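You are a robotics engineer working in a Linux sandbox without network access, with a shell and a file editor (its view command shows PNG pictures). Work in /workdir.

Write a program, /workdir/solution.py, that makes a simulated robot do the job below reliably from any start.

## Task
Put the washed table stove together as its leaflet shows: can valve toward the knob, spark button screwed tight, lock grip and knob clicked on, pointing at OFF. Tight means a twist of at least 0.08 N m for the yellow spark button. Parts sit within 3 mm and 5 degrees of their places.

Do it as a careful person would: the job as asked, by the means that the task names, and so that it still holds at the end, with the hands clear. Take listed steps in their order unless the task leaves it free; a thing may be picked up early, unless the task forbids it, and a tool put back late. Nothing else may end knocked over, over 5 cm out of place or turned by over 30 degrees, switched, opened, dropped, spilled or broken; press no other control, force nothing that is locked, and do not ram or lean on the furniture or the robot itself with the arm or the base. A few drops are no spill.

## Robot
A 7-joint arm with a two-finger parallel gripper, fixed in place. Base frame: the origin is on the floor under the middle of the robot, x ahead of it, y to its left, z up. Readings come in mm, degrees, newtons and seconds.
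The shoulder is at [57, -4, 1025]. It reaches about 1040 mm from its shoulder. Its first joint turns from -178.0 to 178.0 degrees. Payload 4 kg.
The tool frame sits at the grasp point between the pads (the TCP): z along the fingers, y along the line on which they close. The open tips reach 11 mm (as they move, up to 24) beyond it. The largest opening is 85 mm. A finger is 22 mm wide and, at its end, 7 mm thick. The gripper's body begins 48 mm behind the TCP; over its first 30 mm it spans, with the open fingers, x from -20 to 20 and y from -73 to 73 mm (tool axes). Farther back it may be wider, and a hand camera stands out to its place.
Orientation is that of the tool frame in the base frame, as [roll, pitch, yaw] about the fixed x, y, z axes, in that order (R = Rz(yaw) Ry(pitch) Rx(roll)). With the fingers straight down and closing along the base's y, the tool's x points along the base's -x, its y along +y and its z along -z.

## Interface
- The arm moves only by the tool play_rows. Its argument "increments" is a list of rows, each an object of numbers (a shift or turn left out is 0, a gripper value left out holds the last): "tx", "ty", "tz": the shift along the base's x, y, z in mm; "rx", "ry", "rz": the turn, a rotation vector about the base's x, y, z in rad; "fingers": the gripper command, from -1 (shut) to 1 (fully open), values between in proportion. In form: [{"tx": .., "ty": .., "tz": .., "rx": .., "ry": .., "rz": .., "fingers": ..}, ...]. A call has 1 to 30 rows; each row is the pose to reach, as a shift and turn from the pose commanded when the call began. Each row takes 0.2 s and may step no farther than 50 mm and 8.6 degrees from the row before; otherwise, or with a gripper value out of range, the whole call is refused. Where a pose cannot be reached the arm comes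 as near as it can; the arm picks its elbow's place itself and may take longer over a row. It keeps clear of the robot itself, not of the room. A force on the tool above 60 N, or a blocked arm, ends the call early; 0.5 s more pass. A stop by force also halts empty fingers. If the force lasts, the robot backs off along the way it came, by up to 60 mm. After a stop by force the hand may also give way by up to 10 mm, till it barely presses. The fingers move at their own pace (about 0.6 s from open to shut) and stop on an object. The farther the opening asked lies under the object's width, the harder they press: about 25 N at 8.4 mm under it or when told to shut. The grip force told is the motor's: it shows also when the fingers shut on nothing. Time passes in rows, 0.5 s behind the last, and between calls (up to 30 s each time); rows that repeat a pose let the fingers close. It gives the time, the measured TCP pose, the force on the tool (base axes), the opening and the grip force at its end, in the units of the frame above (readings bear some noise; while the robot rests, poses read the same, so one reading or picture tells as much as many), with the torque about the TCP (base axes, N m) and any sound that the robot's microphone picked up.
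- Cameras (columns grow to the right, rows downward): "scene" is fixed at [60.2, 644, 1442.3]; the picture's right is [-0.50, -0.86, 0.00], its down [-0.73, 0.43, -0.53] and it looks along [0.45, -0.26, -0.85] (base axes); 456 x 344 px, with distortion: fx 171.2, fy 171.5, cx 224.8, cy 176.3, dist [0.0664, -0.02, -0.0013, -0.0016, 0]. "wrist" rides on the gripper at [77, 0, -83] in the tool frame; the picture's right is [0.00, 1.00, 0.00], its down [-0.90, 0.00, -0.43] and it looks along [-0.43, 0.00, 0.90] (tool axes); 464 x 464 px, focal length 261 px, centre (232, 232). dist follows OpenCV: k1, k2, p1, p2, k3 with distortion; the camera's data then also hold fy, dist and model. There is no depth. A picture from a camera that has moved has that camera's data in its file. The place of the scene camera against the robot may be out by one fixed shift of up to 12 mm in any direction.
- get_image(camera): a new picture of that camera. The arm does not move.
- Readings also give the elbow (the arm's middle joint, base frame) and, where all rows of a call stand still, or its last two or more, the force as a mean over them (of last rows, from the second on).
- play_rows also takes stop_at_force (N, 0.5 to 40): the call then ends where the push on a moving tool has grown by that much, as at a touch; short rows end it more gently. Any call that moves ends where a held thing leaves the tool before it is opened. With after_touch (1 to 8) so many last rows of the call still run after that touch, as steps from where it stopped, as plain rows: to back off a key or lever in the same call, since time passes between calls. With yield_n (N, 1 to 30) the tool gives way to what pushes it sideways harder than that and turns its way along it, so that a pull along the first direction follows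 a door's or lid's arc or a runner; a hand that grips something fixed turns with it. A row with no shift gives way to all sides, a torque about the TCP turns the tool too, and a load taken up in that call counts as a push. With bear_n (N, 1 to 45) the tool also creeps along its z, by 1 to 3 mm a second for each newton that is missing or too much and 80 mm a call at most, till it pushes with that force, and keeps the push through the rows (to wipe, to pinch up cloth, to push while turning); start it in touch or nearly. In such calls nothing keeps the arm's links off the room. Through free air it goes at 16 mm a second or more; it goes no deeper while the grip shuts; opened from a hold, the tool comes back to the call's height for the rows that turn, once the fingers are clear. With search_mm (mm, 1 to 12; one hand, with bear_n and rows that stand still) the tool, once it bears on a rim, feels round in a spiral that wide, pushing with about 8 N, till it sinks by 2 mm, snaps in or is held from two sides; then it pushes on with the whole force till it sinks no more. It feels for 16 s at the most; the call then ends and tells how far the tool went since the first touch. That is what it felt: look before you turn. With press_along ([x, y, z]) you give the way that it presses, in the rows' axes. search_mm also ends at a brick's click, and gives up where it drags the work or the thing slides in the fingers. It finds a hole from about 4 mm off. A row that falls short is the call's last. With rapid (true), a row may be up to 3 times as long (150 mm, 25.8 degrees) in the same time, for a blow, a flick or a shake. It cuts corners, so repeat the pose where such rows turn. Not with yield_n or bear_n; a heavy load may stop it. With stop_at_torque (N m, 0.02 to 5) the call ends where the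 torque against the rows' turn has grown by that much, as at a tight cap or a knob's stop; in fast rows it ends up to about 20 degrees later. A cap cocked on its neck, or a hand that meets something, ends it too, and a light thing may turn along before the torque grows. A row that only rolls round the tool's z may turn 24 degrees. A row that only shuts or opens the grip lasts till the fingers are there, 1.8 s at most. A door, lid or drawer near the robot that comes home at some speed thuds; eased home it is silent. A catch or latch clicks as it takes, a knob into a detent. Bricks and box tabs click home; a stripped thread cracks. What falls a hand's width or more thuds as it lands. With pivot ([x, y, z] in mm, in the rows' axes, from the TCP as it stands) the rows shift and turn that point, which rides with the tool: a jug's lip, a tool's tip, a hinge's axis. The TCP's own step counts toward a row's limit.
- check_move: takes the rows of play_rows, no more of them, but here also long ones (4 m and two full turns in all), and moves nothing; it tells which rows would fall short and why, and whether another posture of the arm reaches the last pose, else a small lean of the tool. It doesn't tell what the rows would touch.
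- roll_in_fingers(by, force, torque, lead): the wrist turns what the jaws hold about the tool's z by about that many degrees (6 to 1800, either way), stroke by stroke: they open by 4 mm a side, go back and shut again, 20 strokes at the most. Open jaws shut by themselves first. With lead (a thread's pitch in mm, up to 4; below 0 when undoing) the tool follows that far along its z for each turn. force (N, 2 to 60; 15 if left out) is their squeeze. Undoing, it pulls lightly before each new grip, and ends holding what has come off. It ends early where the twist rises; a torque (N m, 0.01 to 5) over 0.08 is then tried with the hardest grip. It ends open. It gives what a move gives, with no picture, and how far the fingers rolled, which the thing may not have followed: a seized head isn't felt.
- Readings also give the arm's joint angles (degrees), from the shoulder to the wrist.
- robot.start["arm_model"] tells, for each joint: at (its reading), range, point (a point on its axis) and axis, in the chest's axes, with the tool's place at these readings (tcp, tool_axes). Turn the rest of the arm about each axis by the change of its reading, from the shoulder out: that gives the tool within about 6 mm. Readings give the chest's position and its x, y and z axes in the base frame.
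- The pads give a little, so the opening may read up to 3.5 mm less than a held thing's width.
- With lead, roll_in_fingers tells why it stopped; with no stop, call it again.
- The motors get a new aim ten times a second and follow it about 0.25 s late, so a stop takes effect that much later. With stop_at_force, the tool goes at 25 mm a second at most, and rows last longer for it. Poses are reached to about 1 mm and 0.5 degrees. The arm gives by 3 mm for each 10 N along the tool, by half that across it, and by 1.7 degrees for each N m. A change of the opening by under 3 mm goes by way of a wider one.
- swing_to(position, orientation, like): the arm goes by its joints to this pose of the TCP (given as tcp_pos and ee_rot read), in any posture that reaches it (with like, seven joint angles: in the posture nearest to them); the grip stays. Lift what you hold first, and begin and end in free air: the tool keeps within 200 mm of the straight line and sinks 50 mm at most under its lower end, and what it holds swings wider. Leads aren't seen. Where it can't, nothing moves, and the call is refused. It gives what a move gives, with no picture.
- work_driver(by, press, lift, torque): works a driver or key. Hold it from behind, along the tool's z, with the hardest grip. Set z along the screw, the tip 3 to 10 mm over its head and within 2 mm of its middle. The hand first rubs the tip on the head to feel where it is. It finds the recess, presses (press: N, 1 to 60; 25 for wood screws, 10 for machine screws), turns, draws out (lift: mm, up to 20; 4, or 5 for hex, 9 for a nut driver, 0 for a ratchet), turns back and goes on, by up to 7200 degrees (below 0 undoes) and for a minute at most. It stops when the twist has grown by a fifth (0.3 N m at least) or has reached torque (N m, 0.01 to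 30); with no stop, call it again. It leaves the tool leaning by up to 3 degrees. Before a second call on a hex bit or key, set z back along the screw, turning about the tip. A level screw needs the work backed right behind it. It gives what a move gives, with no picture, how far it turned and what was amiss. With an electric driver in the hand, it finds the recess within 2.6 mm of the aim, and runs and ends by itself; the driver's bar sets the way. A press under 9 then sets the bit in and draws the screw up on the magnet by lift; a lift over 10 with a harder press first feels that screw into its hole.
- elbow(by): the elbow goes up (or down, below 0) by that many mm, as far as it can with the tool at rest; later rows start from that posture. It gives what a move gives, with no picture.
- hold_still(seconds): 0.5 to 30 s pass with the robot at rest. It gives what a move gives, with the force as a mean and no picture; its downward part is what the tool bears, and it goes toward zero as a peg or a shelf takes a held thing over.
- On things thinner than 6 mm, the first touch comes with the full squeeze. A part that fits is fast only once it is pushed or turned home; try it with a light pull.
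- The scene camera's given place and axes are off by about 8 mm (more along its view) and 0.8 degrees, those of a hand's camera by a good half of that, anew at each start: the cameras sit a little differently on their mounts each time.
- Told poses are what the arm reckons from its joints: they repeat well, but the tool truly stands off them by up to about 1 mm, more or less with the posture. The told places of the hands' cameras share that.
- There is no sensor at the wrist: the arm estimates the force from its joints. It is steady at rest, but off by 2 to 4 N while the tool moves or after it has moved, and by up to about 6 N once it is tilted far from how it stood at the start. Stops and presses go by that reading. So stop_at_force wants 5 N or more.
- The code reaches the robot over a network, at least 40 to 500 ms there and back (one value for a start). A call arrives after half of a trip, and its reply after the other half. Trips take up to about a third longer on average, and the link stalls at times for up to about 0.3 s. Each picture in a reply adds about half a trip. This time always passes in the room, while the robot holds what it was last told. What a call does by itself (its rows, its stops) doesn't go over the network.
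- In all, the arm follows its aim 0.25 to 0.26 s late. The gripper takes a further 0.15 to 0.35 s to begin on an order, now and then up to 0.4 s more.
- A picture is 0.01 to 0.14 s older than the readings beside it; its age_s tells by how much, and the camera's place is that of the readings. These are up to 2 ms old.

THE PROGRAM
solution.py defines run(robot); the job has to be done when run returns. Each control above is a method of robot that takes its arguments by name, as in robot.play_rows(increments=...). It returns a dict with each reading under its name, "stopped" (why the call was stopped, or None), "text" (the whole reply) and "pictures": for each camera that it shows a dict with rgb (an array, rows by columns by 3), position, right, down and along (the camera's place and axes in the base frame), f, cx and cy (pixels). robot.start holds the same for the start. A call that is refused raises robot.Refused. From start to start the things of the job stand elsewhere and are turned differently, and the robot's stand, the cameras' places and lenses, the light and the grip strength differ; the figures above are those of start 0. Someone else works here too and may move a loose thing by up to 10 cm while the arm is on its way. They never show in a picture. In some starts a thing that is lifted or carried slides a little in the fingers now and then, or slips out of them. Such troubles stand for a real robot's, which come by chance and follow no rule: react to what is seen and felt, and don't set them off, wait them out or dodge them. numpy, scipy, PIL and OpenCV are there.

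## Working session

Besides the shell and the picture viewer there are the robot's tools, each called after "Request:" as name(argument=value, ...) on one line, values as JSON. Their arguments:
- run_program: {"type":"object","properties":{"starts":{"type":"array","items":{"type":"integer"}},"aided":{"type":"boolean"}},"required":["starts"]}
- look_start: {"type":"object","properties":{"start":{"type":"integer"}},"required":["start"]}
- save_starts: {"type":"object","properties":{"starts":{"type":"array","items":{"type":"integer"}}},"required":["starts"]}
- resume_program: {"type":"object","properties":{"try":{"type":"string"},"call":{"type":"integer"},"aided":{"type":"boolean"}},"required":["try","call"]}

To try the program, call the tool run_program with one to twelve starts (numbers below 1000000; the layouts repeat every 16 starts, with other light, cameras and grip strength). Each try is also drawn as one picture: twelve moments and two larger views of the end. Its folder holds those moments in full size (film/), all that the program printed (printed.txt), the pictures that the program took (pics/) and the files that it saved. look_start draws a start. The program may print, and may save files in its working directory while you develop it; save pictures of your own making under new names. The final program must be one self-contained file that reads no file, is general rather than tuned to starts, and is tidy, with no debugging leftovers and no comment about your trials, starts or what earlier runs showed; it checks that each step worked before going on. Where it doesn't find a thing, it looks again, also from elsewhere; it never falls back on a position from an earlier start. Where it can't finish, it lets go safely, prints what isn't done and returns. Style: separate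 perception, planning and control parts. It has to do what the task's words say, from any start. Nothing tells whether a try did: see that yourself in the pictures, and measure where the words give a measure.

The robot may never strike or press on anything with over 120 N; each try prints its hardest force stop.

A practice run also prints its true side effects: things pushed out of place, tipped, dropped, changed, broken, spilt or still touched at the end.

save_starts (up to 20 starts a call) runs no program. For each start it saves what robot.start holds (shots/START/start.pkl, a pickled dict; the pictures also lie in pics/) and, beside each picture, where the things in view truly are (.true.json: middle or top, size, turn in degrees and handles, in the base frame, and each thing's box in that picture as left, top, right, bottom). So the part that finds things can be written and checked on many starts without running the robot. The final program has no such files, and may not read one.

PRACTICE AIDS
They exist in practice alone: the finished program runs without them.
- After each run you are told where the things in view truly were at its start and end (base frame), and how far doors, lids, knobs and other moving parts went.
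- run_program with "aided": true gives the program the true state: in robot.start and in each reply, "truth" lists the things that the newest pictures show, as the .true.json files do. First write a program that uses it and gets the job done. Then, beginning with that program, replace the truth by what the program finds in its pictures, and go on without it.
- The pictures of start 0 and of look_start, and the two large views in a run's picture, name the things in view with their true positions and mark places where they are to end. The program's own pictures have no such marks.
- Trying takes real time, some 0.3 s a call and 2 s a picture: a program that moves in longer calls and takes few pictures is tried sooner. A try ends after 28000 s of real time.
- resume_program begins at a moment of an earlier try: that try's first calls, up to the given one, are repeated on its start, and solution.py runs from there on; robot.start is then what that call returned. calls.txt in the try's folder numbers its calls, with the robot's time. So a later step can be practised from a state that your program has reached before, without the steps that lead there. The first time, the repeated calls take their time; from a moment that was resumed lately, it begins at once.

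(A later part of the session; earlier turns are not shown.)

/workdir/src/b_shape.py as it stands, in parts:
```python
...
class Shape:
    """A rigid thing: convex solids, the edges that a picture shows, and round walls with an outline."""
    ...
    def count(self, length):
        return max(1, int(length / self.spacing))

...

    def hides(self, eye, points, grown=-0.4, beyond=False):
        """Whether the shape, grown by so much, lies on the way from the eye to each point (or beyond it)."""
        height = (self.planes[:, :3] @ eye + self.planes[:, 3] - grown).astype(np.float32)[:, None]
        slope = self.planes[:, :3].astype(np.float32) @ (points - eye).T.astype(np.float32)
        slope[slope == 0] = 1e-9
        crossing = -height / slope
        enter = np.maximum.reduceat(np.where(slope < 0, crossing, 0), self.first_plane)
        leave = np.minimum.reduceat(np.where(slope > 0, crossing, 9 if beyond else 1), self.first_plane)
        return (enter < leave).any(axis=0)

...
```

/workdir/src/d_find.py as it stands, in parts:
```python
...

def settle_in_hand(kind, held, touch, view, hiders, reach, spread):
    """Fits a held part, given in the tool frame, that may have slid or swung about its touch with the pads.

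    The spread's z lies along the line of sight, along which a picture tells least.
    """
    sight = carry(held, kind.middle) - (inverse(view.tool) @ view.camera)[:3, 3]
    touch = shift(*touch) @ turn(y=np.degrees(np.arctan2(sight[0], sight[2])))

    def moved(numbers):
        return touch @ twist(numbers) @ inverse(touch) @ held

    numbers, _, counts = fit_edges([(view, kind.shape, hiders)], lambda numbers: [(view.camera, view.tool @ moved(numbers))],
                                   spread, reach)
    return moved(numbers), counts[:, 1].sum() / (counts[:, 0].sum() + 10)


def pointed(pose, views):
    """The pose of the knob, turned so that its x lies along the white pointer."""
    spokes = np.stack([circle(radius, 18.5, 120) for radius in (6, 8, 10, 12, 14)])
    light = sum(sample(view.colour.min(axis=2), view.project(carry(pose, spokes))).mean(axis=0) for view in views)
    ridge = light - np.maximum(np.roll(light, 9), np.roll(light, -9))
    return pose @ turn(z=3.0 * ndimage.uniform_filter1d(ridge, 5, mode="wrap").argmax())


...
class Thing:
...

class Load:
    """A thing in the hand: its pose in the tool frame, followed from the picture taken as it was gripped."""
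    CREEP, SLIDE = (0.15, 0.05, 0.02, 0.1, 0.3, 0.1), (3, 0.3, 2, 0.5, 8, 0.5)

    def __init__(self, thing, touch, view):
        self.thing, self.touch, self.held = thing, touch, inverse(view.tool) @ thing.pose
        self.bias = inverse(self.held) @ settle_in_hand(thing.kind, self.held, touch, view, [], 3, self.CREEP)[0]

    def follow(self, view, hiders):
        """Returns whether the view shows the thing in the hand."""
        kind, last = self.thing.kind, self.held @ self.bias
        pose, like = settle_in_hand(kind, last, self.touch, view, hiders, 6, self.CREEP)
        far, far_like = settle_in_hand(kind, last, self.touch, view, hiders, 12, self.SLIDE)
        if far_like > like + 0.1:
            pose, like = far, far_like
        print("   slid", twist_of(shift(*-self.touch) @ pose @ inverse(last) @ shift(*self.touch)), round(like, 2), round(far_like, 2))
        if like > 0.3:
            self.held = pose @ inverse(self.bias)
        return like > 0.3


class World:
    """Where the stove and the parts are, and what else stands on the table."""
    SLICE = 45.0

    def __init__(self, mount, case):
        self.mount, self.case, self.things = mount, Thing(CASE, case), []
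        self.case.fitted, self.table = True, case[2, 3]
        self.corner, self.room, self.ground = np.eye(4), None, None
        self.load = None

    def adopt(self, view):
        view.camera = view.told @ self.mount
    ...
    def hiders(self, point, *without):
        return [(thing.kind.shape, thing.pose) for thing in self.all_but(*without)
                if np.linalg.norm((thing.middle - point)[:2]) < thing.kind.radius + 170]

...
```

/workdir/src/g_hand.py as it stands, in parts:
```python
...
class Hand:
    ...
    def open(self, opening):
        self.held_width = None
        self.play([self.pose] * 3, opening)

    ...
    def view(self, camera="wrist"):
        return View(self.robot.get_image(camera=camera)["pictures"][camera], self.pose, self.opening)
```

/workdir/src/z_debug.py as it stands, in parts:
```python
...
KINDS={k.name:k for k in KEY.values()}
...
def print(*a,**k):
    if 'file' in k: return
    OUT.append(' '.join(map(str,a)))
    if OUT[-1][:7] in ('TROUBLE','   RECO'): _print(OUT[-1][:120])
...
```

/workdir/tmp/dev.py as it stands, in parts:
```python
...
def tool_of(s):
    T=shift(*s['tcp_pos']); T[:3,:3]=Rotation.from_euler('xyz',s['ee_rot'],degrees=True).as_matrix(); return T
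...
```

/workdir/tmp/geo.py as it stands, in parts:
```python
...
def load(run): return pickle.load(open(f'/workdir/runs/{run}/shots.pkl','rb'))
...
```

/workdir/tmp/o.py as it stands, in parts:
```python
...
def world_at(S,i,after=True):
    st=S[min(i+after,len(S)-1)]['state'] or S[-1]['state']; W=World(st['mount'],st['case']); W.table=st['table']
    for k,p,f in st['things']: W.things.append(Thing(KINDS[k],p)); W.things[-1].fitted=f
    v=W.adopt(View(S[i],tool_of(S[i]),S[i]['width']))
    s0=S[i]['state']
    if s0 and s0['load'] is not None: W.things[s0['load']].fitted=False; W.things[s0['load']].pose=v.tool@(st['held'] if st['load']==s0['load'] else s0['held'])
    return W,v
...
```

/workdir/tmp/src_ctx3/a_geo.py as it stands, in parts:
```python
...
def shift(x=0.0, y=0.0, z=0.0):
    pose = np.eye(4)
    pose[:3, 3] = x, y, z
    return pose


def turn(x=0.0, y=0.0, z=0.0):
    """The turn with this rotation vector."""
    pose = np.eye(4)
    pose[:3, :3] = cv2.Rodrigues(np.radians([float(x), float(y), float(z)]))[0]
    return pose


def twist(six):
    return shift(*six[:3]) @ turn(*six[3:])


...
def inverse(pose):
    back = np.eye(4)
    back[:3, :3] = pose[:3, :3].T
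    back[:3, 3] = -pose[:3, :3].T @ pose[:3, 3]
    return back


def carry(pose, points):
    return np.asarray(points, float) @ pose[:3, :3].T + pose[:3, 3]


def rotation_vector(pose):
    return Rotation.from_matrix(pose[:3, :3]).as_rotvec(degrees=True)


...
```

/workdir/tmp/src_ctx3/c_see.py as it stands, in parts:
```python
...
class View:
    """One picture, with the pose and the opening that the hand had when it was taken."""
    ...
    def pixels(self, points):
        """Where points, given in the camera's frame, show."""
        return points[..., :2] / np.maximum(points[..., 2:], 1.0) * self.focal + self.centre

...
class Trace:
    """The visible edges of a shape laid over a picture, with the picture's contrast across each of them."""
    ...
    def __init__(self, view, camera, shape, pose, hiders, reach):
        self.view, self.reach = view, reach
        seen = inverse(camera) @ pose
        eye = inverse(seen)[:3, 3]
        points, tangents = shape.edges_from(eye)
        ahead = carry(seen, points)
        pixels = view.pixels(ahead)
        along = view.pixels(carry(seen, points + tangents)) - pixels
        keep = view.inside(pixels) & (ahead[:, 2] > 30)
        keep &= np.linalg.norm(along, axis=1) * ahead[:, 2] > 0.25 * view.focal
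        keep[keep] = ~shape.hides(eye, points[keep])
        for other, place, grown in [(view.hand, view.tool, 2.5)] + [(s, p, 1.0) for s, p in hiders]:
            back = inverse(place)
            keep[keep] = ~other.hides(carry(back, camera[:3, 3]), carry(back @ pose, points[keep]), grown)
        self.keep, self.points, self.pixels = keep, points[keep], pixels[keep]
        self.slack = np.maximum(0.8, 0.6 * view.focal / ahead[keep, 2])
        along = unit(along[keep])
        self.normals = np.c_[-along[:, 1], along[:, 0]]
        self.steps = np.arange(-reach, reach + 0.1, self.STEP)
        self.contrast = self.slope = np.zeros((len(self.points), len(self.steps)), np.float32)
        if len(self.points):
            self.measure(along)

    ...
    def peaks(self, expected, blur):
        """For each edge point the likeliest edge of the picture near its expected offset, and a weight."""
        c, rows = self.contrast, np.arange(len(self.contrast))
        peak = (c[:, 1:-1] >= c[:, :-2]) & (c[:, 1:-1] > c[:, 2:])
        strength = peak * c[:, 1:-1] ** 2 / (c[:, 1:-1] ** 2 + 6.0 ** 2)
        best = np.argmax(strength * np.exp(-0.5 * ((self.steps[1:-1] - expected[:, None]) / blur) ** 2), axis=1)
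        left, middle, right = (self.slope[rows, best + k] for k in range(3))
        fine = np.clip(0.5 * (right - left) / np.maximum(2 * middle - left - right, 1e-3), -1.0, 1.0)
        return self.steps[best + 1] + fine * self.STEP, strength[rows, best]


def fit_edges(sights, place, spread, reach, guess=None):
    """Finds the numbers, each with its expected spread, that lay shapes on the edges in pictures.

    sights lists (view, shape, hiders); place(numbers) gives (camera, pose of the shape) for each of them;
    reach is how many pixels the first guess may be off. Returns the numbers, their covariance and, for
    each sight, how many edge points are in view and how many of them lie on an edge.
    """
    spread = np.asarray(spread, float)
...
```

```bash
cd /workdir && cat > tmp/sub.py <<'E'
def sub(p,a,b):
    p='/workdir/src/'+p; s=open(p).read(); assert s.count(a)==1,(p,a[:80],s.count(a)); open(p,'w').write(s.replace(a,b))
def cut(p,a,b,new):
    "replaces from marker a up to (not including) marker b"
    p='/workdir/src/'+p; s=open(p).read(); assert s.count(a)==1,(p,a,s.count(a)); i=s.index(a); j=s.index(b,i) if b else len(s); open(p,'w').write(s[:i]+new+s[j:])
E
cd tmp && python - <<'E'
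from sub import *
cut('d_find.py','def settle_in_hand(','def pointed(','')
cut('d_find.py','class Load:','class World:','''class Load:
    """A thing in the hand: its pose in the tool frame, followed from the picture taken as it was gripped."""
    CREEP, SLIDE = (0.15, 0.03, 0.02, 0.05, 0.2, 0.05), (4, 0.3, 2, 0.5, 6, 0.5)

    def __init__(self, thing, touch, view):
        self.thing, self.held = thing, inverse(view.tool) @ thing.pose
        self.imprint = Trace(view, view.camera, thing.kind.shape, thing.pose, [], 3.5).imprint()
        sight = carry(self.held, thing.kind.middle) - (inverse(view.tool) @ view.camera)[:3, 3]
        self.pivot = shift(*touch) @ turn(y=np.degrees(np.arctan2(sight[0], sight[2])))

    def moved(self, held, numbers):
        """The pose after a slide and a swing about the pads; z is the line of sight, along which a picture tells least."""
        return self.pivot @ twist(numbers) @ inverse(self.pivot) @ held

    def fit(self, held, view, hiders, reach, spread):
        numbers, _, counts = fit_edges([(view, self.imprint, hiders)],
                                       lambda numbers: [(view.camera, view.tool @ self.moved(held, numbers))], spread, reach)
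        return counts[0, 1] / (counts[0, 0] + 10), self.moved(held, numbers)

    def follow(self, view, hiders):
        like, held = self.fit(self.held, view, hiders, 0, self.CREEP)
        rough = [self.fit(self.moved(self.held, (0, 0, 0, 0, swing, 0)), view, hiders, reach, self.SLIDE)[1]
                 for swing, reach in [(0, 6)] + [(swing, 25) for swing in range(-18, 19, 6) if like < 0.6]]
        far_like, far = max((self.fit(pose, view, hiders, 3, self.SLIDE) for pose in rough), key=lambda pair: pair[0])
        print("   slid", *(f"{twist_of(shift(*-self.pivot[:3, 3]) @ pose @ inverse(self.held) @ shift(*self.pivot[:3, 3]))} {k:.2f}" for pose, k in ((held, like), (far, far_like))))
        if far_like > max(like + 0.15, 0.4):
            self.held = far
        elif like > 0.3:
            self.held = held


''')
sub('c_see.py','''        self.keep, self.points, self.pixels = keep, points[keep], pixels[keep]
''','''        self.keep, self.points, self.tangents, self.pixels = keep, points[keep], tangents[keep], pixels[keep]
        self.pixel_steps = ahead[keep, 2, None, None] / view.focal * seen[:2, :3]
''')
sub('c_see.py','''        return self.steps[best + 1] + fine * self.STEP, strength[rows, best]
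''','''        return self.steps[best + 1] + fine * self.STEP, strength[rows, best]

    def imprint(self):
        """A shape of the edge points that the picture bears out, each moved to just where it shows them."""
        offsets, strength = self.peaks(np.zeros(len(self.points)), 1.5)
        points = self.points + np.einsum("n,ni,nij->nj", offsets, self.normals, self.pixel_steps)
        shape, clear = Shape(), (strength > 0.4) & (np.abs(offsets) < 2.8)
        shape.points, shape.tangents = points[clear], self.tangents[clear]
        return shape
''')
sub('b_shape.py','''        height = (self.planes[:, :3] @ eye''','''        if not self.corners:
            return np.zeros(len(points), bool)
        height = (self.planes[:, :3] @ eye''')
sub('b_shape.py','''def hides(self, eye, points, grown=-0.4, beyond=False):
        """Whether the shape, grown by so much, lies on the way from the eye to each point (or beyond it)."""''','''def hides(self, eye, points, grown=-0.4):
        """Whether the shape, grown by so much, lies on the way from the eye to each point."""''')
sub('b_shape.py','9 if beyond else 1','1')
E
cat > t13.py <<'E'
from o import *
np.set_printoptions(precision=1,suppress=True,linewidth=200,sign=' ',floatmode='fixed')
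def twist_of(p): return np.r_[p[:3,3],rotation_vector(p)].round(1)+0.0
import time
for run in sys.argv[1].split(','):
  S=pickle.load(open(glob.glob(f'/workdir/runs/{run}*')[0]+'/shots.pkl','rb'))
  for i in range(13,len(S)-1):
    a,b=S[i]['state'],S[i+1]['state']
    if a and a['load'] is None and b['load'] is not None:
        k=b['load']; kind=KINDS[b['things'][k][0]]
        if len(sys.argv)>2 and not any(w in kind.name for w in sys.argv[2].split(',')): continue
        v=View(S[i],tool_of(S[i]),S[i]['width']); v.camera=v.told@b['mount']
        L=Load(Thing(kind,b['things'][k][1]),np.array([0,0,12.]),v); print(run,i,kind.name,len(L.imprint.points))
        for j in range(i+1,min(i+5,len(S))):
            if S[j]['state']['load']!=k: break
            W,v=world_at(S,j,False); t=time.time()
            L.follow(v,W.hiders(v.tool[:3,3],W.things[k]))
E
OMP_NUM_THREADS=1 timeout 500 python t13.py 017_start2
```

```text
017_start2 15 drip pan 427Traceback (most recent call last):
  File "/workdir/tmp/t13.py", line 17, in <module>
    L.follow(v,W.hiders(v.tool[:3,3],W.things[k]))
    ~~~~~~~~^^^^^^^^^^^^^^^^^^^^^^^^^^^^^^^^^^^^^^
  File "<string>", line 236, in follow
  File "<string>", line 236, in <genexpr>
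NameError: name 'twist_of' is not defined. Did you mean: 'tilt_of'?
```

```bash
cd /workdir/tmp && echo 'def twist_of(p): return np.r_[p[:3,3],rotation_vector(p)].round(1)+0.0' >> dev.py && OMP_NUM_THREADS=1 timeout 500 python t13.py 017_start2 | sed 's/ 0\.0/  . /g'
```

```text
017_start2 15 drip pan 427
   slid [-0.1   .  -0.1   .    .    . ] 0.89 [-0.3  0.1  0.1   .   0.3   . ] 0.90
   slid [-0.2   .  -0.1 -0.1 -0.2  0.1] 0.89 [-0.3  0.4 -0.1   .   0.2   . ] 0.90
   slid [  .    .    .    .   0.3 -0.1] 0.92 [  .    .   0.1  0.1  0.4 -0.1] 0.92
017_start2 22 burner head 183
   slid [-0.1   .  -0.1   .    .    . ] 0.80 [ 0.1 -0.3 -0.3 -0.1   .    . ] 0.80
   slid [ 0.1   .   0.1   .    .    . ] 0.83 [ 0.2 -0.3   .   0.1 -0.1   . ] 0.84
   slid [-0.1   .    .    .    .    . ] 0.79 [ 0.2 -0.1 -0.4   .   0.1   . ] 0.78
017_start2 29 burner cap 80
   slid [-0.2   .  -0.2   .    .    . ] 0.71 [-0.1 -0.1 -0.8  0.1  0.4   . ] 0.71
   slid [ 0.2   .   0.1   .    .    . ] 0.68 [ 0.4   .    .   0.1  0.1   . ] 0.68
   slid [  .    .    .    .    .    . ] 0.69 [ 0.1 -0.3 -0.3  0.2  0.2   . ] 0.71
017_start2 36 wind ring 147
   slid [ 0.1   .   0.1   .   0.1   . ] 0.80 [ 0.5  0.1 -0.8   .    .    . ] 0.78
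   slid [ 0.2   .   0.2   .   0.2   . ] 0.76 [ 0.8  0.1  0.2   .  -0.3   . ] 0.74
   slid [  .    .    .    .    .    . ] 0.61 [-0.2 -0.1 -0.9 -0.4  0.7   . ] 0.67
017_start2 46 pot support 65
   slid [  .    .    .    .    .    . ] 0.57 [-0.1  0.5  0.2 -0.1 -0.1  0.4] 0.70
   slid [ 0.1   .    .    .   0.1   . ] 0.56 [-1.1   .  -2.6 -0.1 16.4   . ] 0.64
   slid [  .    .    .    .    .    . ] 0.55 [ 6.7  0.5  4.9 -0.3 -0.3  0.4] 0.64
017_start2 53 pot support 43
   slid [  .    .    .    .    .    . ] 0.61 [-1.2 -0.2  0.4 -0.1 -0.6 -0.3] 0.76
   slid [-0.1   .    .    .    .    . ] 0.64 [-0.8 -0.3  0.5 -0.1 -0.6 -0.4] 0.72
   slid [  .    .    .    .    .    . ] 0.65 [-0.4 -0.2 -0.3 -0.1   .  -0.3] 0.68
017_start2 60 pot support 56
   slid [  .    .    .    .    .    . ] 0.65 [-1.0 -0.1  0.4   .    .  -0.1] 0.73
   slid [  .    .    .    .    .    . ] 0.65 [-0.8 -0.1  0.2  0.1 -0.1 -0.1] 0.72
   slid [  .    .    .    .    .    . ] 0.49 [  5.1  -0.6   4.2   0.4 -13.9  -0.4] 0.68
   slid [  .    .    .    .    .    . ] 0.64 [-0.3 -0.2  0.1  0.2 -0.2 -0.1] 0.66
017_start2 101 gas can 241
   slid [  .    .    .    .   0.1   . ] 0.40 [ -2.8  -0.3  -5.6  -0.2 -10.2  -0.2] 0.71
   slid [ 0.2   .   0.1   .  -0.1   . ] 0.75 [ 1.0  0.1  0.5   .   0.9 -0.2] 0.78
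   slid [  .    .    .    .    .    . ] 0.69 [ 1.4  0.2 -0.8   .   1.0 -0.2] 0.79
   slid [-0.1   .  -0.1   .   0.2   . ] 0.77 [ 0.5  0.5 -0.2  0.2  1.0 -0.1] 0.81
017_start2 113 can cover 102
   slid [  .    .    .    .    .    . ] 0.17 [-3.2 -0.6  5.7  1.0  4.0   . ] 0.59
   slid [ 0.1   .   0.1   .   0.1   . ] 0.60 [-0.6  0.4  3.5 -0.5  1.5 -0.3] 0.69
   slid [  .    .    .    .    .    . ] 0.23 [ 3.3 -0.2 -9.4  0.5  1.5  0.2] 0.76
   slid [ 0.1   .    .    .    .    . ] 0.31 [ 1.1  0.1  4.9   .  -4.0  0.1] 0.77
017_start2 131 battery 76
   slid [-0.1   .  -0.1   .  -0.1   . ] 0.66 [-0.6 -0.1  0.4 -0.1   .    . ] 0.66
   slid [  .    .    .    .    .    . ] 0.64 [-0.6   .   0.9 -0.1  0.4   . ] 0.63
   slid [  .    .    .    .    .    . ] 0.54 [ 0.1  0.1  0.1   .  -0.2   . ] 0.54
017_start2 138 spark button 105
   slid [  .    .    .    .    .    . ] 0.78 [-0.2  0.2  0.3   .   0.2   . ] 0.79
   slid [ 0.1   .   0.1   .    .    . ] 0.75 [ 0.5  0.2 -0.3   .   0.1   . ] 0.76
   slid [  .    .    .    .    .    . ] 0.66 [ 0.1  0.3 -0.2  0.4 -2.4   . ] 0.80
   slid [  .    .    .    .    .    . ] 0.37 [ 0.8  0.3 -0.4  0.4 -6.3   . ] 0.79
017_start2 156 lock grip 67
   slid [  .    .    .    .    .    . ] 0.21 [ 1.3  0.1   .    .  -0.3   . ] 0.49
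   slid [  .    .    .    .    .    . ] 0.48 [  .   0.3   .    .   0.2   . ] 0.51
   slid [  .    .    .    .    .    . ] 0.47 [-0.6  0.1  0.5   .  -1.7   . ] 0.48
   slid [  .    .    .    .    .    . ] 0.37 [-0.1 -0.1 -0.2   .  -4.8   . ] 0.46
017_start2 165 gas knob 98
   slid [ 0.2   .   0.1   .    .    . ] 0.72 [ 0.6  0.3  0.1   .  -0.1 -0.1] 0.75
   slid [  .    .    .    .    .    . ] 0.69 [ 0.4   .  -0.4  0.1 -0.1   . ] 0.69
   slid [ 0.1   .   0.1   .    .    . ] 0.66 [ 0.6  0.2 -0.4   .   0.1 -0.1] 0.66
   slid [-0.1   .  -0.1   .    .    . ] 0.66 [ 0.1  0.2 -0.5   .  -0.1 -0.1] 0.67
```

```bash
cd /workdir && wc -l src/*.py && ls runs tmp
```

```text
   89 src/a_geo.py
  280 src/b_shape.py
  192 src/c_see.py
  366 src/d_find.py
   96 src/e_arm.py
  249 src/f_plan.py
   88 src/g_hand.py
  271 src/h_job.py
   81 src/z_debug.py
 1712 total
runs:
002_start8
003_start8
004_start8
005_start0
006_start0
006_start1
007_start2
007_start3
007_start4
007_start5
007_start6
007_start7
007_start8
008_start10
008_start11
008_start12
008_start13
008_start14
008_start15
008_start9
009_start8
010_start8
011_start8
012_start8
013_start8
014_start8
015_start8
016_start1
016_start2
016_start3
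016_start4
017_start2

tmp:
c_see.bak
calib.pkl
dev.py
fit_parts.py
fit_stove.py
geo.py
o.py
o1.txt
o2.txt
r1.py
s0.png
s2.bak
sc0.png
sc1.png
show.py
src_ctx3
stove.pkl
stove2.pkl
sub.py
t1.py
t10.py
t11.py
t12.py
t13.py
t2.py
t3.py
t4.py
t5.py
t6.py
t7.py
t8.py
t9.py
tab.py
tri.py
v.png
v0.png
v2.png
worlds.pkl
```

```bash
cd /workdir && cat src/a_geo.py src/b_shape.py
```

```text
import functools
import heapq
import itertools
from collections import namedtuple

import cv2
import numpy as np
from scipy import ndimage
from scipy.spatial import ConvexHull
from scipy.spatial.transform import Rotation


# ======================================================================================
# Geometry. A pose is a 4 x 4 matrix; lengths are in mm and angles in degrees.
# ======================================================================================

def shift(x=0.0, y=0.0, z=0.0):
    pose = np.eye(4)
    pose[:3, 3] = x, y, z
    return pose


def turn(x=0.0, y=0.0, z=0.0):
    """The turn with this rotation vector."""
    pose = np.eye(4)
    pose[:3, :3] = cv2.Rodrigues(np.radians([float(x), float(y), float(z)]))[0]
    return pose


def twist(six):
    return shift(*six[:3]) @ turn(*six[3:])


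def flat(x, y, z, yaw=0.0):
    return shift(x, y, z) @ turn(z=yaw)


def inverse(pose):
    back = np.eye(4)
    back[:3, :3] = pose[:3, :3].T
    back[:3, 3] = -pose[:3, :3].T @ pose[:3, 3]
    return back


def carry(pose, points):
    return np.asarray(points, float) @ pose[:3, :3].T + pose[:3, 3]


def rotation_vector(pose):
    return Rotation.from_matrix(pose[:3, :3]).as_rotvec(degrees=True)


def blend(a, b, share):
    """The pose at this share of the way from a to b."""
    way, rotation = b[:3, 3] - a[:3, 3], rotation_vector(b @ inverse(a))
    return shift(*(a[:3, 3] + way * share)) @ turn(*(rotation * share)) @ shift(*-a[:3, 3]) @ a


def angle_between(a, b):
    return np.linalg.norm(rotation_vector(b @ inverse(a)))


def yaw_of(pose):
    return np.degrees(np.arctan2(pose[1, 0], pose[0, 0]))


def tilt_of(pose):
    return np.degrees(np.arccos(np.clip(pose[2, 2], -1, 1)))


def wrap(angle, period=360.0):
    return (angle + period / 2) % period - period / 2


def gap(a, b):
    return np.linalg.norm(a[:3, 3] - b[:3, 3])


def unit(vectors):
    return vectors / np.maximum(np.linalg.norm(vectors, axis=-1, keepdims=True), 1e-9)


def circle(radius, z, count):
    angle = np.arange(count) * 2 * np.pi / count
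    return np.c_[radius * np.cos(angle), radius * np.sin(angle), np.full(count, z)]


def rectangle(x0, x1, y0, y1, z):
    return np.array([[x0, y0, z], [x1, y0, z], [x1, y1, z], [x0, y1, z]], float)


# ======================================================================================
# Models of the hand, the stove and its parts. Each part stands on z = 0 of its own frame.
# ======================================================================================

class Shape:
    """A rigid thing: convex solids, the edges that a picture shows, and round walls with an outline."""

    def __init__(self, spacing=3.0):
        self.spacing = spacing
        self.points, self.tangents = np.zeros((0, 3)), np.zeros((0, 3))
        self.planes, self.first_plane = np.zeros((0, 4)), []
        self.corners, self.barrels = [], []

    def solid(self, corners):
        corners = np.asarray(corners, float)
        self.first_plane.append(len(self.planes))
        self.planes = np.r_[self.planes, np.unique(ConvexHull(corners).equations.round(5), axis=0)]
        self.corners.append(corners)
        return self

    def line(self, a, b):
        a, b = np.asarray(a, float), np.asarray(b, float)
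        count = self.count(np.linalg.norm(b - a))
        along = (np.arange(count) + 1.0) / (count + 1)
        self.points = np.r_[self.points, a + along[:, None] * (b - a)]
        self.tangents = np.r_[self.tangents, np.tile(unit(b - a), (count, 1))]
        return self

    def count(self, length):
        return max(1, int(length / self.spacing))

    def loop(self, corners):
        for a, b in zip(corners, np.roll(corners, -1, axis=0)):
            self.line(a, b)
        return self

    def hoop(self, radius, z, at=(0, 0)):
        round_ = circle(1.0, 0.0, max(12, self.count(2 * np.pi * radius)))
        self.points = np.r_[self.points, round_ * radius + [*at, z]]
        self.tangents = np.r_[self.tangents, np.cross([0, 0, 1], round_)]
        return self

    def prism(self, lower, upper):
        self.solid(np.r_[lower, upper]).loop(lower).loop(upper)
        for a, b in zip(lower, upper):
            self.line(a, b)
        return self

    def box(self, x0, x1, y0, y1, z0, z1, edges=True):
        lower, upper = rectangle(x0, x1, y0, y1, z0), rectangle(x0, x1, y0, y1, z1)
        return self.prism(lower, upper) if edges else self.solid(np.r_[lower, upper])

    def extrusion(self, outline, y0, y1):
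        """The solid between two planes across y, with a convex outline given as (x, z)."""
        return self.solid([[x, y, z] for x, z in outline for y in (y0, y1)])

    def profile(self, outline, y0, y1):
        """The edges of such a solid."""
        for y in (y0, y1):
            self.loop(np.array([[x, y, z] for x, z in outline], float))
        for x, z in outline:
            self.line((x, y0, z), (x, y1, z))
        return self

    def walls(self, outer, inner, height):
        """The solid between two loops of corners, from their level upward."""
        for k in range(len(outer)):
            foot = np.array([outer[k - 1], outer[k], inner[k], inner[k - 1]])
            self.solid(np.r_[foot, foot + [0, 0, height]])
        return self

    def rim(self, outer, inner, height):
        self.walls(outer, inner, height)
        return self.loop(outer + [0, 0, height]).loop(inner + [0, 0, height])

    def cylinder(self, radius, z0, z1, bore=0.0, at=(0, 0), top_radius=None):
        top_radius, middle = top_radius or radius, np.array([*at, 0.0])
        if bore:
            self.walls(circle(radius, z0, 12) + middle, circle(bore * 1.035, z0, 12) + middle, z1 - z0)
            self.hoop(bore, z1, at)
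        else:
            self.solid(np.r_[circle(radius, z0, 16), circle(top_radius, z1, 16)] + middle)
        self.barrels.append((middle, radius, z0, top_radius, z1, self.count(1.5 * (z1 - z0))))
        return self.hoop(radius, z0, at).hoop(top_radius, z1, at)

    def edges_from(self, eye):
        """Points and directions of the edges and outlines, as seen from a place in the shape's frame."""
        points, tangents = [self.points], [self.tangents]
        for middle, r0, z0, r1, z1, count in self.barrels:
            away = (eye - middle)[:2]
            distance = np.linalg.norm(away)
            radius = r0 + (r1 - r0) * (eye[2] - z0) / (z1 - z0)
            if distance <= abs(radius) * 1.2:
                continue
            for side in (-1, 1):
                angle = np.arctan2(away[1], away[0]) + side * np.arccos(radius / distance)
                out = np.array([np.cos(angle), np.sin(angle), 0.0])
                a, b = middle + r0 * out + [0, 0, z0], middle + r1 * out + [0, 0, z1]
                points.append(a + ((np.arange(count) + 1.0) / (count + 1))[:, None] * (b - a))
                tangents.append(np.tile(unit(b - a), (count, 1)))
        return np.concatenate(points), np.concatenate(tangents)

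    def hides(self, eye, points, grown=-0.4):
        """Whether the shape, grown by so much, lies on the way from the eye to each point."""
        if not self.corners:
            return np.zeros(len(points), bool)
        height = (self.planes[:, :3] @ eye + self.planes[:, 3] - grown).astype(np.float32)[:, None]
        slope = self.planes[:, :3].astype(np.float32) @ (points - eye).T.astype(np.float32)
        slope[slope == 0] = 1e-9
        crossing = -height / slope
        enter = np.maximum.reduceat(np.where(slope < 0, crossing, 0), self.first_plane)
        leave = np.minimum.reduceat(np.where(slope > 0, crossing, 1), self.first_plane)
        return (enter < leave).any(axis=0)

    def filling(self, count):
        """Points spread through the solids, the same ones at each call."""
        corners = np.concatenate(self.corners)
        points = np.random.default_rng(0).uniform(corners.min(axis=0), corners.max(axis=0), (20 * count, 3))
        return points[self.distance(points) < -0.3][:count]

    def skin(self, spacing):
        """Points on the faces of the solids."""
        points = []
        for corners in self.corners:
            for a, b, c in corners[ConvexHull(corners).simplices]:
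                count = int(max(np.linalg.norm(b - a), np.linalg.norm(c - a), np.linalg.norm(c - b)) / spacing) + 1
                u, v = np.nonzero(np.tri(count + 1)[::-1])
                points.append(a + np.outer(u, b - a) / count + np.outer(v, c - a) / count)
        points = np.concatenate(self.corners + points)
        first = np.unique(np.rint(points / (0.7 * spacing)), axis=0, return_index=True)[1]
        return points[np.union1d(first, np.arange(sum(map(len, self.corners))))]

    def distance(self, points):
        """About how far each point lies outside the shape; below zero inside."""
        heights = self.planes[:, :3] @ points.T + self.planes[:, 3:]
        return np.maximum.reduceat(heights, self.first_plane).min(axis=0)


def lying(shape, lean):
    """The pose in which a shape rests on the table when it is turned over by this rotation."""
    corners = carry(lean, np.concatenate(shape.corners))
    middle = (corners.min(axis=0) + corners.max(axis=0)) / 2
    return shift(-middle[0], -middle[1], -corners[:, 2].min()) @ lean


def tip_reach(opening):
    """How far the finger tips reach beyond the TCP."""
    return np.sqrt(57.5 ** 2 - (opening / 2 - 5.5) ** 2) - 33.0


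def hand_shape(opening):
    """The fingers and the gripper's body, in the tool frame."""
    hand, half, tip = Shape(), opening / 2, tip_reach(opening)
    for side in (-1, 1):
        def slab(width, outline):
            hand.solid([[x, side * y, z] for x in (-width, width) for y, z in outline])
        slab(11, [(half, tip), (half + 7, tip), (half + 8, tip - 38), (half, tip - 38)])
        slab(12, [(half + 7, tip - 13), (half + 14, tip - 22), (half + 31, tip - 48), (half + 31, tip - 58),
                  (half + 2, tip - 46)])
        slab(19, [(half + 14, tip - 40), (half + 3, tip - 38), (half + 1, tip - 46), (8, -80), (half + 31, tip - 60)])
    return hand.box(-37, 37, -42, 42, -140, -62, edges=False)


@functools.lru_cache(maxsize=None)
def hand_bulk(opening):
    """The hand with its camera and the wrist, and points on its surface."""
    hand = hand_shape(opening)
    points = hand.skin(9.0)
    rest = Shape().box(30, 102, -28, 28, -125, -68, edges=False).cylinder(46, -290, -140)
    for corners in rest.corners:
        hand.solid(corners)
    return hand, np.r_[points, rest.skin(20.0)]


BURNER_AT, BAY_AT = (-52.6, 12.7), (92.5, 31.6)
TUBE_AT, KNOB_AT, LOCK_AT = (62.0, -74.1), (120.1, -72.0), (2.0, -93.1)
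DECK, LEDGE, BAY_FLOOR, PAN_FLOOR = 58.0, 54.0, 9.5, 3.5


def case_shape():
    case = Shape(spacing=5.0)
    case.box(-145, 42.8, -105, 105, 6, DECK, edges=False).box(42, 145, -105, -39.2, 6, DECK, edges=False)
    case.walls(rectangle(40.1, 145, -42, 105, 6), rectangle(45.7, 139.3, -36.2, 99.5, 6), LEDGE - 6)
    case.box(45, 145, -37, 105, 6, BAY_FLOOR, edges=False).loop(rectangle(45.7, 139.3, -36.2, 99.5, BAY_FLOOR))
    case.line((-145, -105, DECK), (145, -105, DECK)).loop(rectangle(-145, 145, -105, 105, 6))
    case.line((-145, -105, DECK), (-145, -80, DECK)).line((145, -105, DECK), (145, -42, DECK))
    for x, y, _ in rectangle(-145, 145, -105, 105, 0):
        case.line((x, y, 6), (x, y, DECK))
    case.rim(rectangle(-145, 40.1, -79.6, 105, DECK), rectangle(-140.4, 35.1, -75.2, 100.3, DECK), 6)
    case.rim(rectangle(40.1, 145, -42, 105, LEDGE), rectangle(42.8, 142.1, -39.2, 102.3, LEDGE), 10)
    case.spacing = 2.5
    case.cylinder(20, DECK, 73.8, 10.4, BURNER_AT).cylinder(10.5, DECK, 67.8, 7.9, TUBE_AT)
    return case.cylinder(2.9, DECK, 70, at=KNOB_AT).cylinder(2.9, DECK, 70, at=LOCK_AT)


def pan_shape():
    pan = Shape(spacing=4.0)
    outer = rectangle(-85.8, 85.8, -85.8, 85.8, 0)
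    pan.rim(outer, rectangle(-83.4, 83.4, -83.4, 83.4, 0), 17.8).loop(outer)
    for k in range(4):
        quarter, slot = turn(z=90 * k), turn(z=45 + 90 * k)
        pan.solid(carry(quarter, np.r_[rectangle(-85, 22, 22, 85, 0), rectangle(-85, 22, 22, 85, PAN_FLOOR)]))
        pan.rim(carry(slot, rectangle(58.2, 99.4, -9.4, 9.4, PAN_FLOOR)),
                carry(slot, rectangle(60.5, 97.1, -7.1, 7.1, PAN_FLOOR)), 11.5)
    return pan.cylinder(39.5, PAN_FLOOR, 9.1, 37.4).hoop(22.1, PAN_FLOOR)


def support_shape():
    support = Shape(spacing=2.0)
    support.extrusion([(-5, 0), (29, 0), (29, 40), (23, 48), (-5, 48)], -6, 6)
    support.extrusion([(-29, 38), (-5, 34), (-5, 48), (-29, 48)], -6, 6)
    return support.profile([(-4.7, 0), (28.8, 0), (28.8, 40), (23.2, 47.7), (-28.7, 47.7), (-28.7, 38.1), (-4.7, 34)],
                           -5.7, 5.7)


def cradle_shape():
    cradle = Shape().box(-45, 45, -66, 66, 0, 2, edges=False).loop(rectangle(-45.3, 45.3, -66.3, 66.3, 2))
    for side, (y0, y1) in itertools.product((-1, 1), ((-38, -26), (26, 38))):
        wedge = [(side * 15.6, 2), (side * 39.9, 2), (side * 39.9, 27.3), (side * 15.6, 6)]
        cradle.extrusion(wedge, y0, y1).profile(wedge, y0, y1)
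    return cradle


def can_shape():
    can = Shape().cylinder(32.7, 0, 98.4).hoop(32.7, 4.4).hoop(32.7, 20.3)
    can.cylinder(16.5, 117.6, 123.6).cylinder(2.8, 123.6, 129.5)
    return can.solid(np.r_[circle(32.5, 98, 16), circle(31.5, 107, 16), circle(25, 115, 16), circle(16, 118, 16)])


def chamfered_shape(radius, shoulder, top_radius, height):
    return Shape(spacing=1.5).cylinder(radius, 0, shoulder).cylinder(radius, shoulder, height, top_radius=top_radius)


class Kind:
    """A kind of thing: its shape, its colour, and the ways in which it can rest on the table.

    period is the turn about its z after which it looks the same, 0 for a round thing.
    coloured is the range of heights that bears the colour, and cover the share of it that shows the colour.
    """

    def __init__(self, name, shape, tint, period=0, coloured=(0, 999), cover=0.7, merit=0.2, leans=()):
        self.name, self.shape, self.tint, self.period, self.cover = name, shape, tint, period, cover
        self.merit, self.filling = merit, (filling := shape.filling(150))
        self.marks = filling[(filling[:, 2] > coloured[0]) & (filling[:, 2] < coloured[1])][:24]
        self.corners = np.concatenate(shape.corners)
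        self.middle = (self.corners.min(axis=0) + self.corners.max(axis=0)) / 2
        self.radius = np.linalg.norm(self.corners - self.middle, axis=1).max()
        self.skin = shape.skin(25.0)
        self.rests = [np.eye(4)] + [lying(shape, turn(*lean)) for lean in leans]

    def astray(self, pose, wanted):
        """By how many mm and degrees the thing at a pose is off another."""
        error = inverse(wanted) @ pose
        angle = np.hypot(tilt_of(error), wrap(yaw_of(error), self.period) if self.period else 0)
        return np.linalg.norm(carry(error, self.middle) - self.middle), angle


SIDE, BACK = (90, 0, 0), (180, 0, 0)
CASE = Kind("stove case", case_shape(), "red", 360, coloured=(40, 58), cover=0.3, merit=0.08)
STAND = Kind("drying stand", Shape().box(-30, 30, -30, 30, 0, 5).cylinder(16, 5, 20, 11), "grey", 90)
PAN = Kind("drip pan", pan_shape(), "grey", 90)
HEAD = Kind("burner head", Shape(spacing=2).cylinder(9.7, 0, 18).cylinder(22, 18, 22, top_radius=26)
            .cylinder(26.6, 22, 33.7, 20.7), "grey", leans=[(50, 0, 0)])
HEAD.rests.append(shift(z=5))
CAP = Kind("burner cap", Shape(spacing=2).cylinder(19.5, 0, 6).cylinder(25.7, 6, 13.5)
           .solid(np.r_[circle(25, 13.5, 16), circle(8, 16, 16)]), "yellow")
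RING = Kind("wind ring", Shape().cylinder(43.9, 0, 26, 41.4), "black", cover=0.5)
SUPPORT = Kind("pot support", support_shape(), "black", 360, cover=0.55)
CRADLE = Kind("can cradle", cradle_shape(), "grey", 180, merit=0.13)
CAN = Kind("gas can", can_shape(), "orange", coloured=(20, 60), cover=0.2, merit=0.15)
COVER = Kind("can cover", Shape().box(-48.5, 48.5, -70, 70, 0, 29).box(-6, 6, -25, 25, 29, 45), "black", 180,
             merit=0.15)
BATTERY = Kind("battery", Shape(spacing=1.5).cylinder(7, 0, 49.5).hoop(7, 36), "green", coloured=(0, 28), cover=0.3, merit=0.09)
BUTTON = Kind("spark button", chamfered_shape(13.8, 22.5, 11.7, 27), "yellow")
LOCK = Kind("lock grip", chamfered_shape(9.8, 19.5, 6.7, 24.6), "blue")
KNOB = Kind("gas knob", chamfered_shape(17, 13, 16, 18.5).loop(rectangle(1, 15, -1.7, 1.7, 18.8)), "black", 360, cover=0.45)
LOOSE = {PAN: 1, HEAD: 1, CAP: 1, RING: 1, SUPPORT: 4, CRADLE: 1, CAN: 1, COVER: 1, BATTERY: 1, BUTTON: 1, LOCK: 1,
         KNOB: 1, STAND: 1}
```

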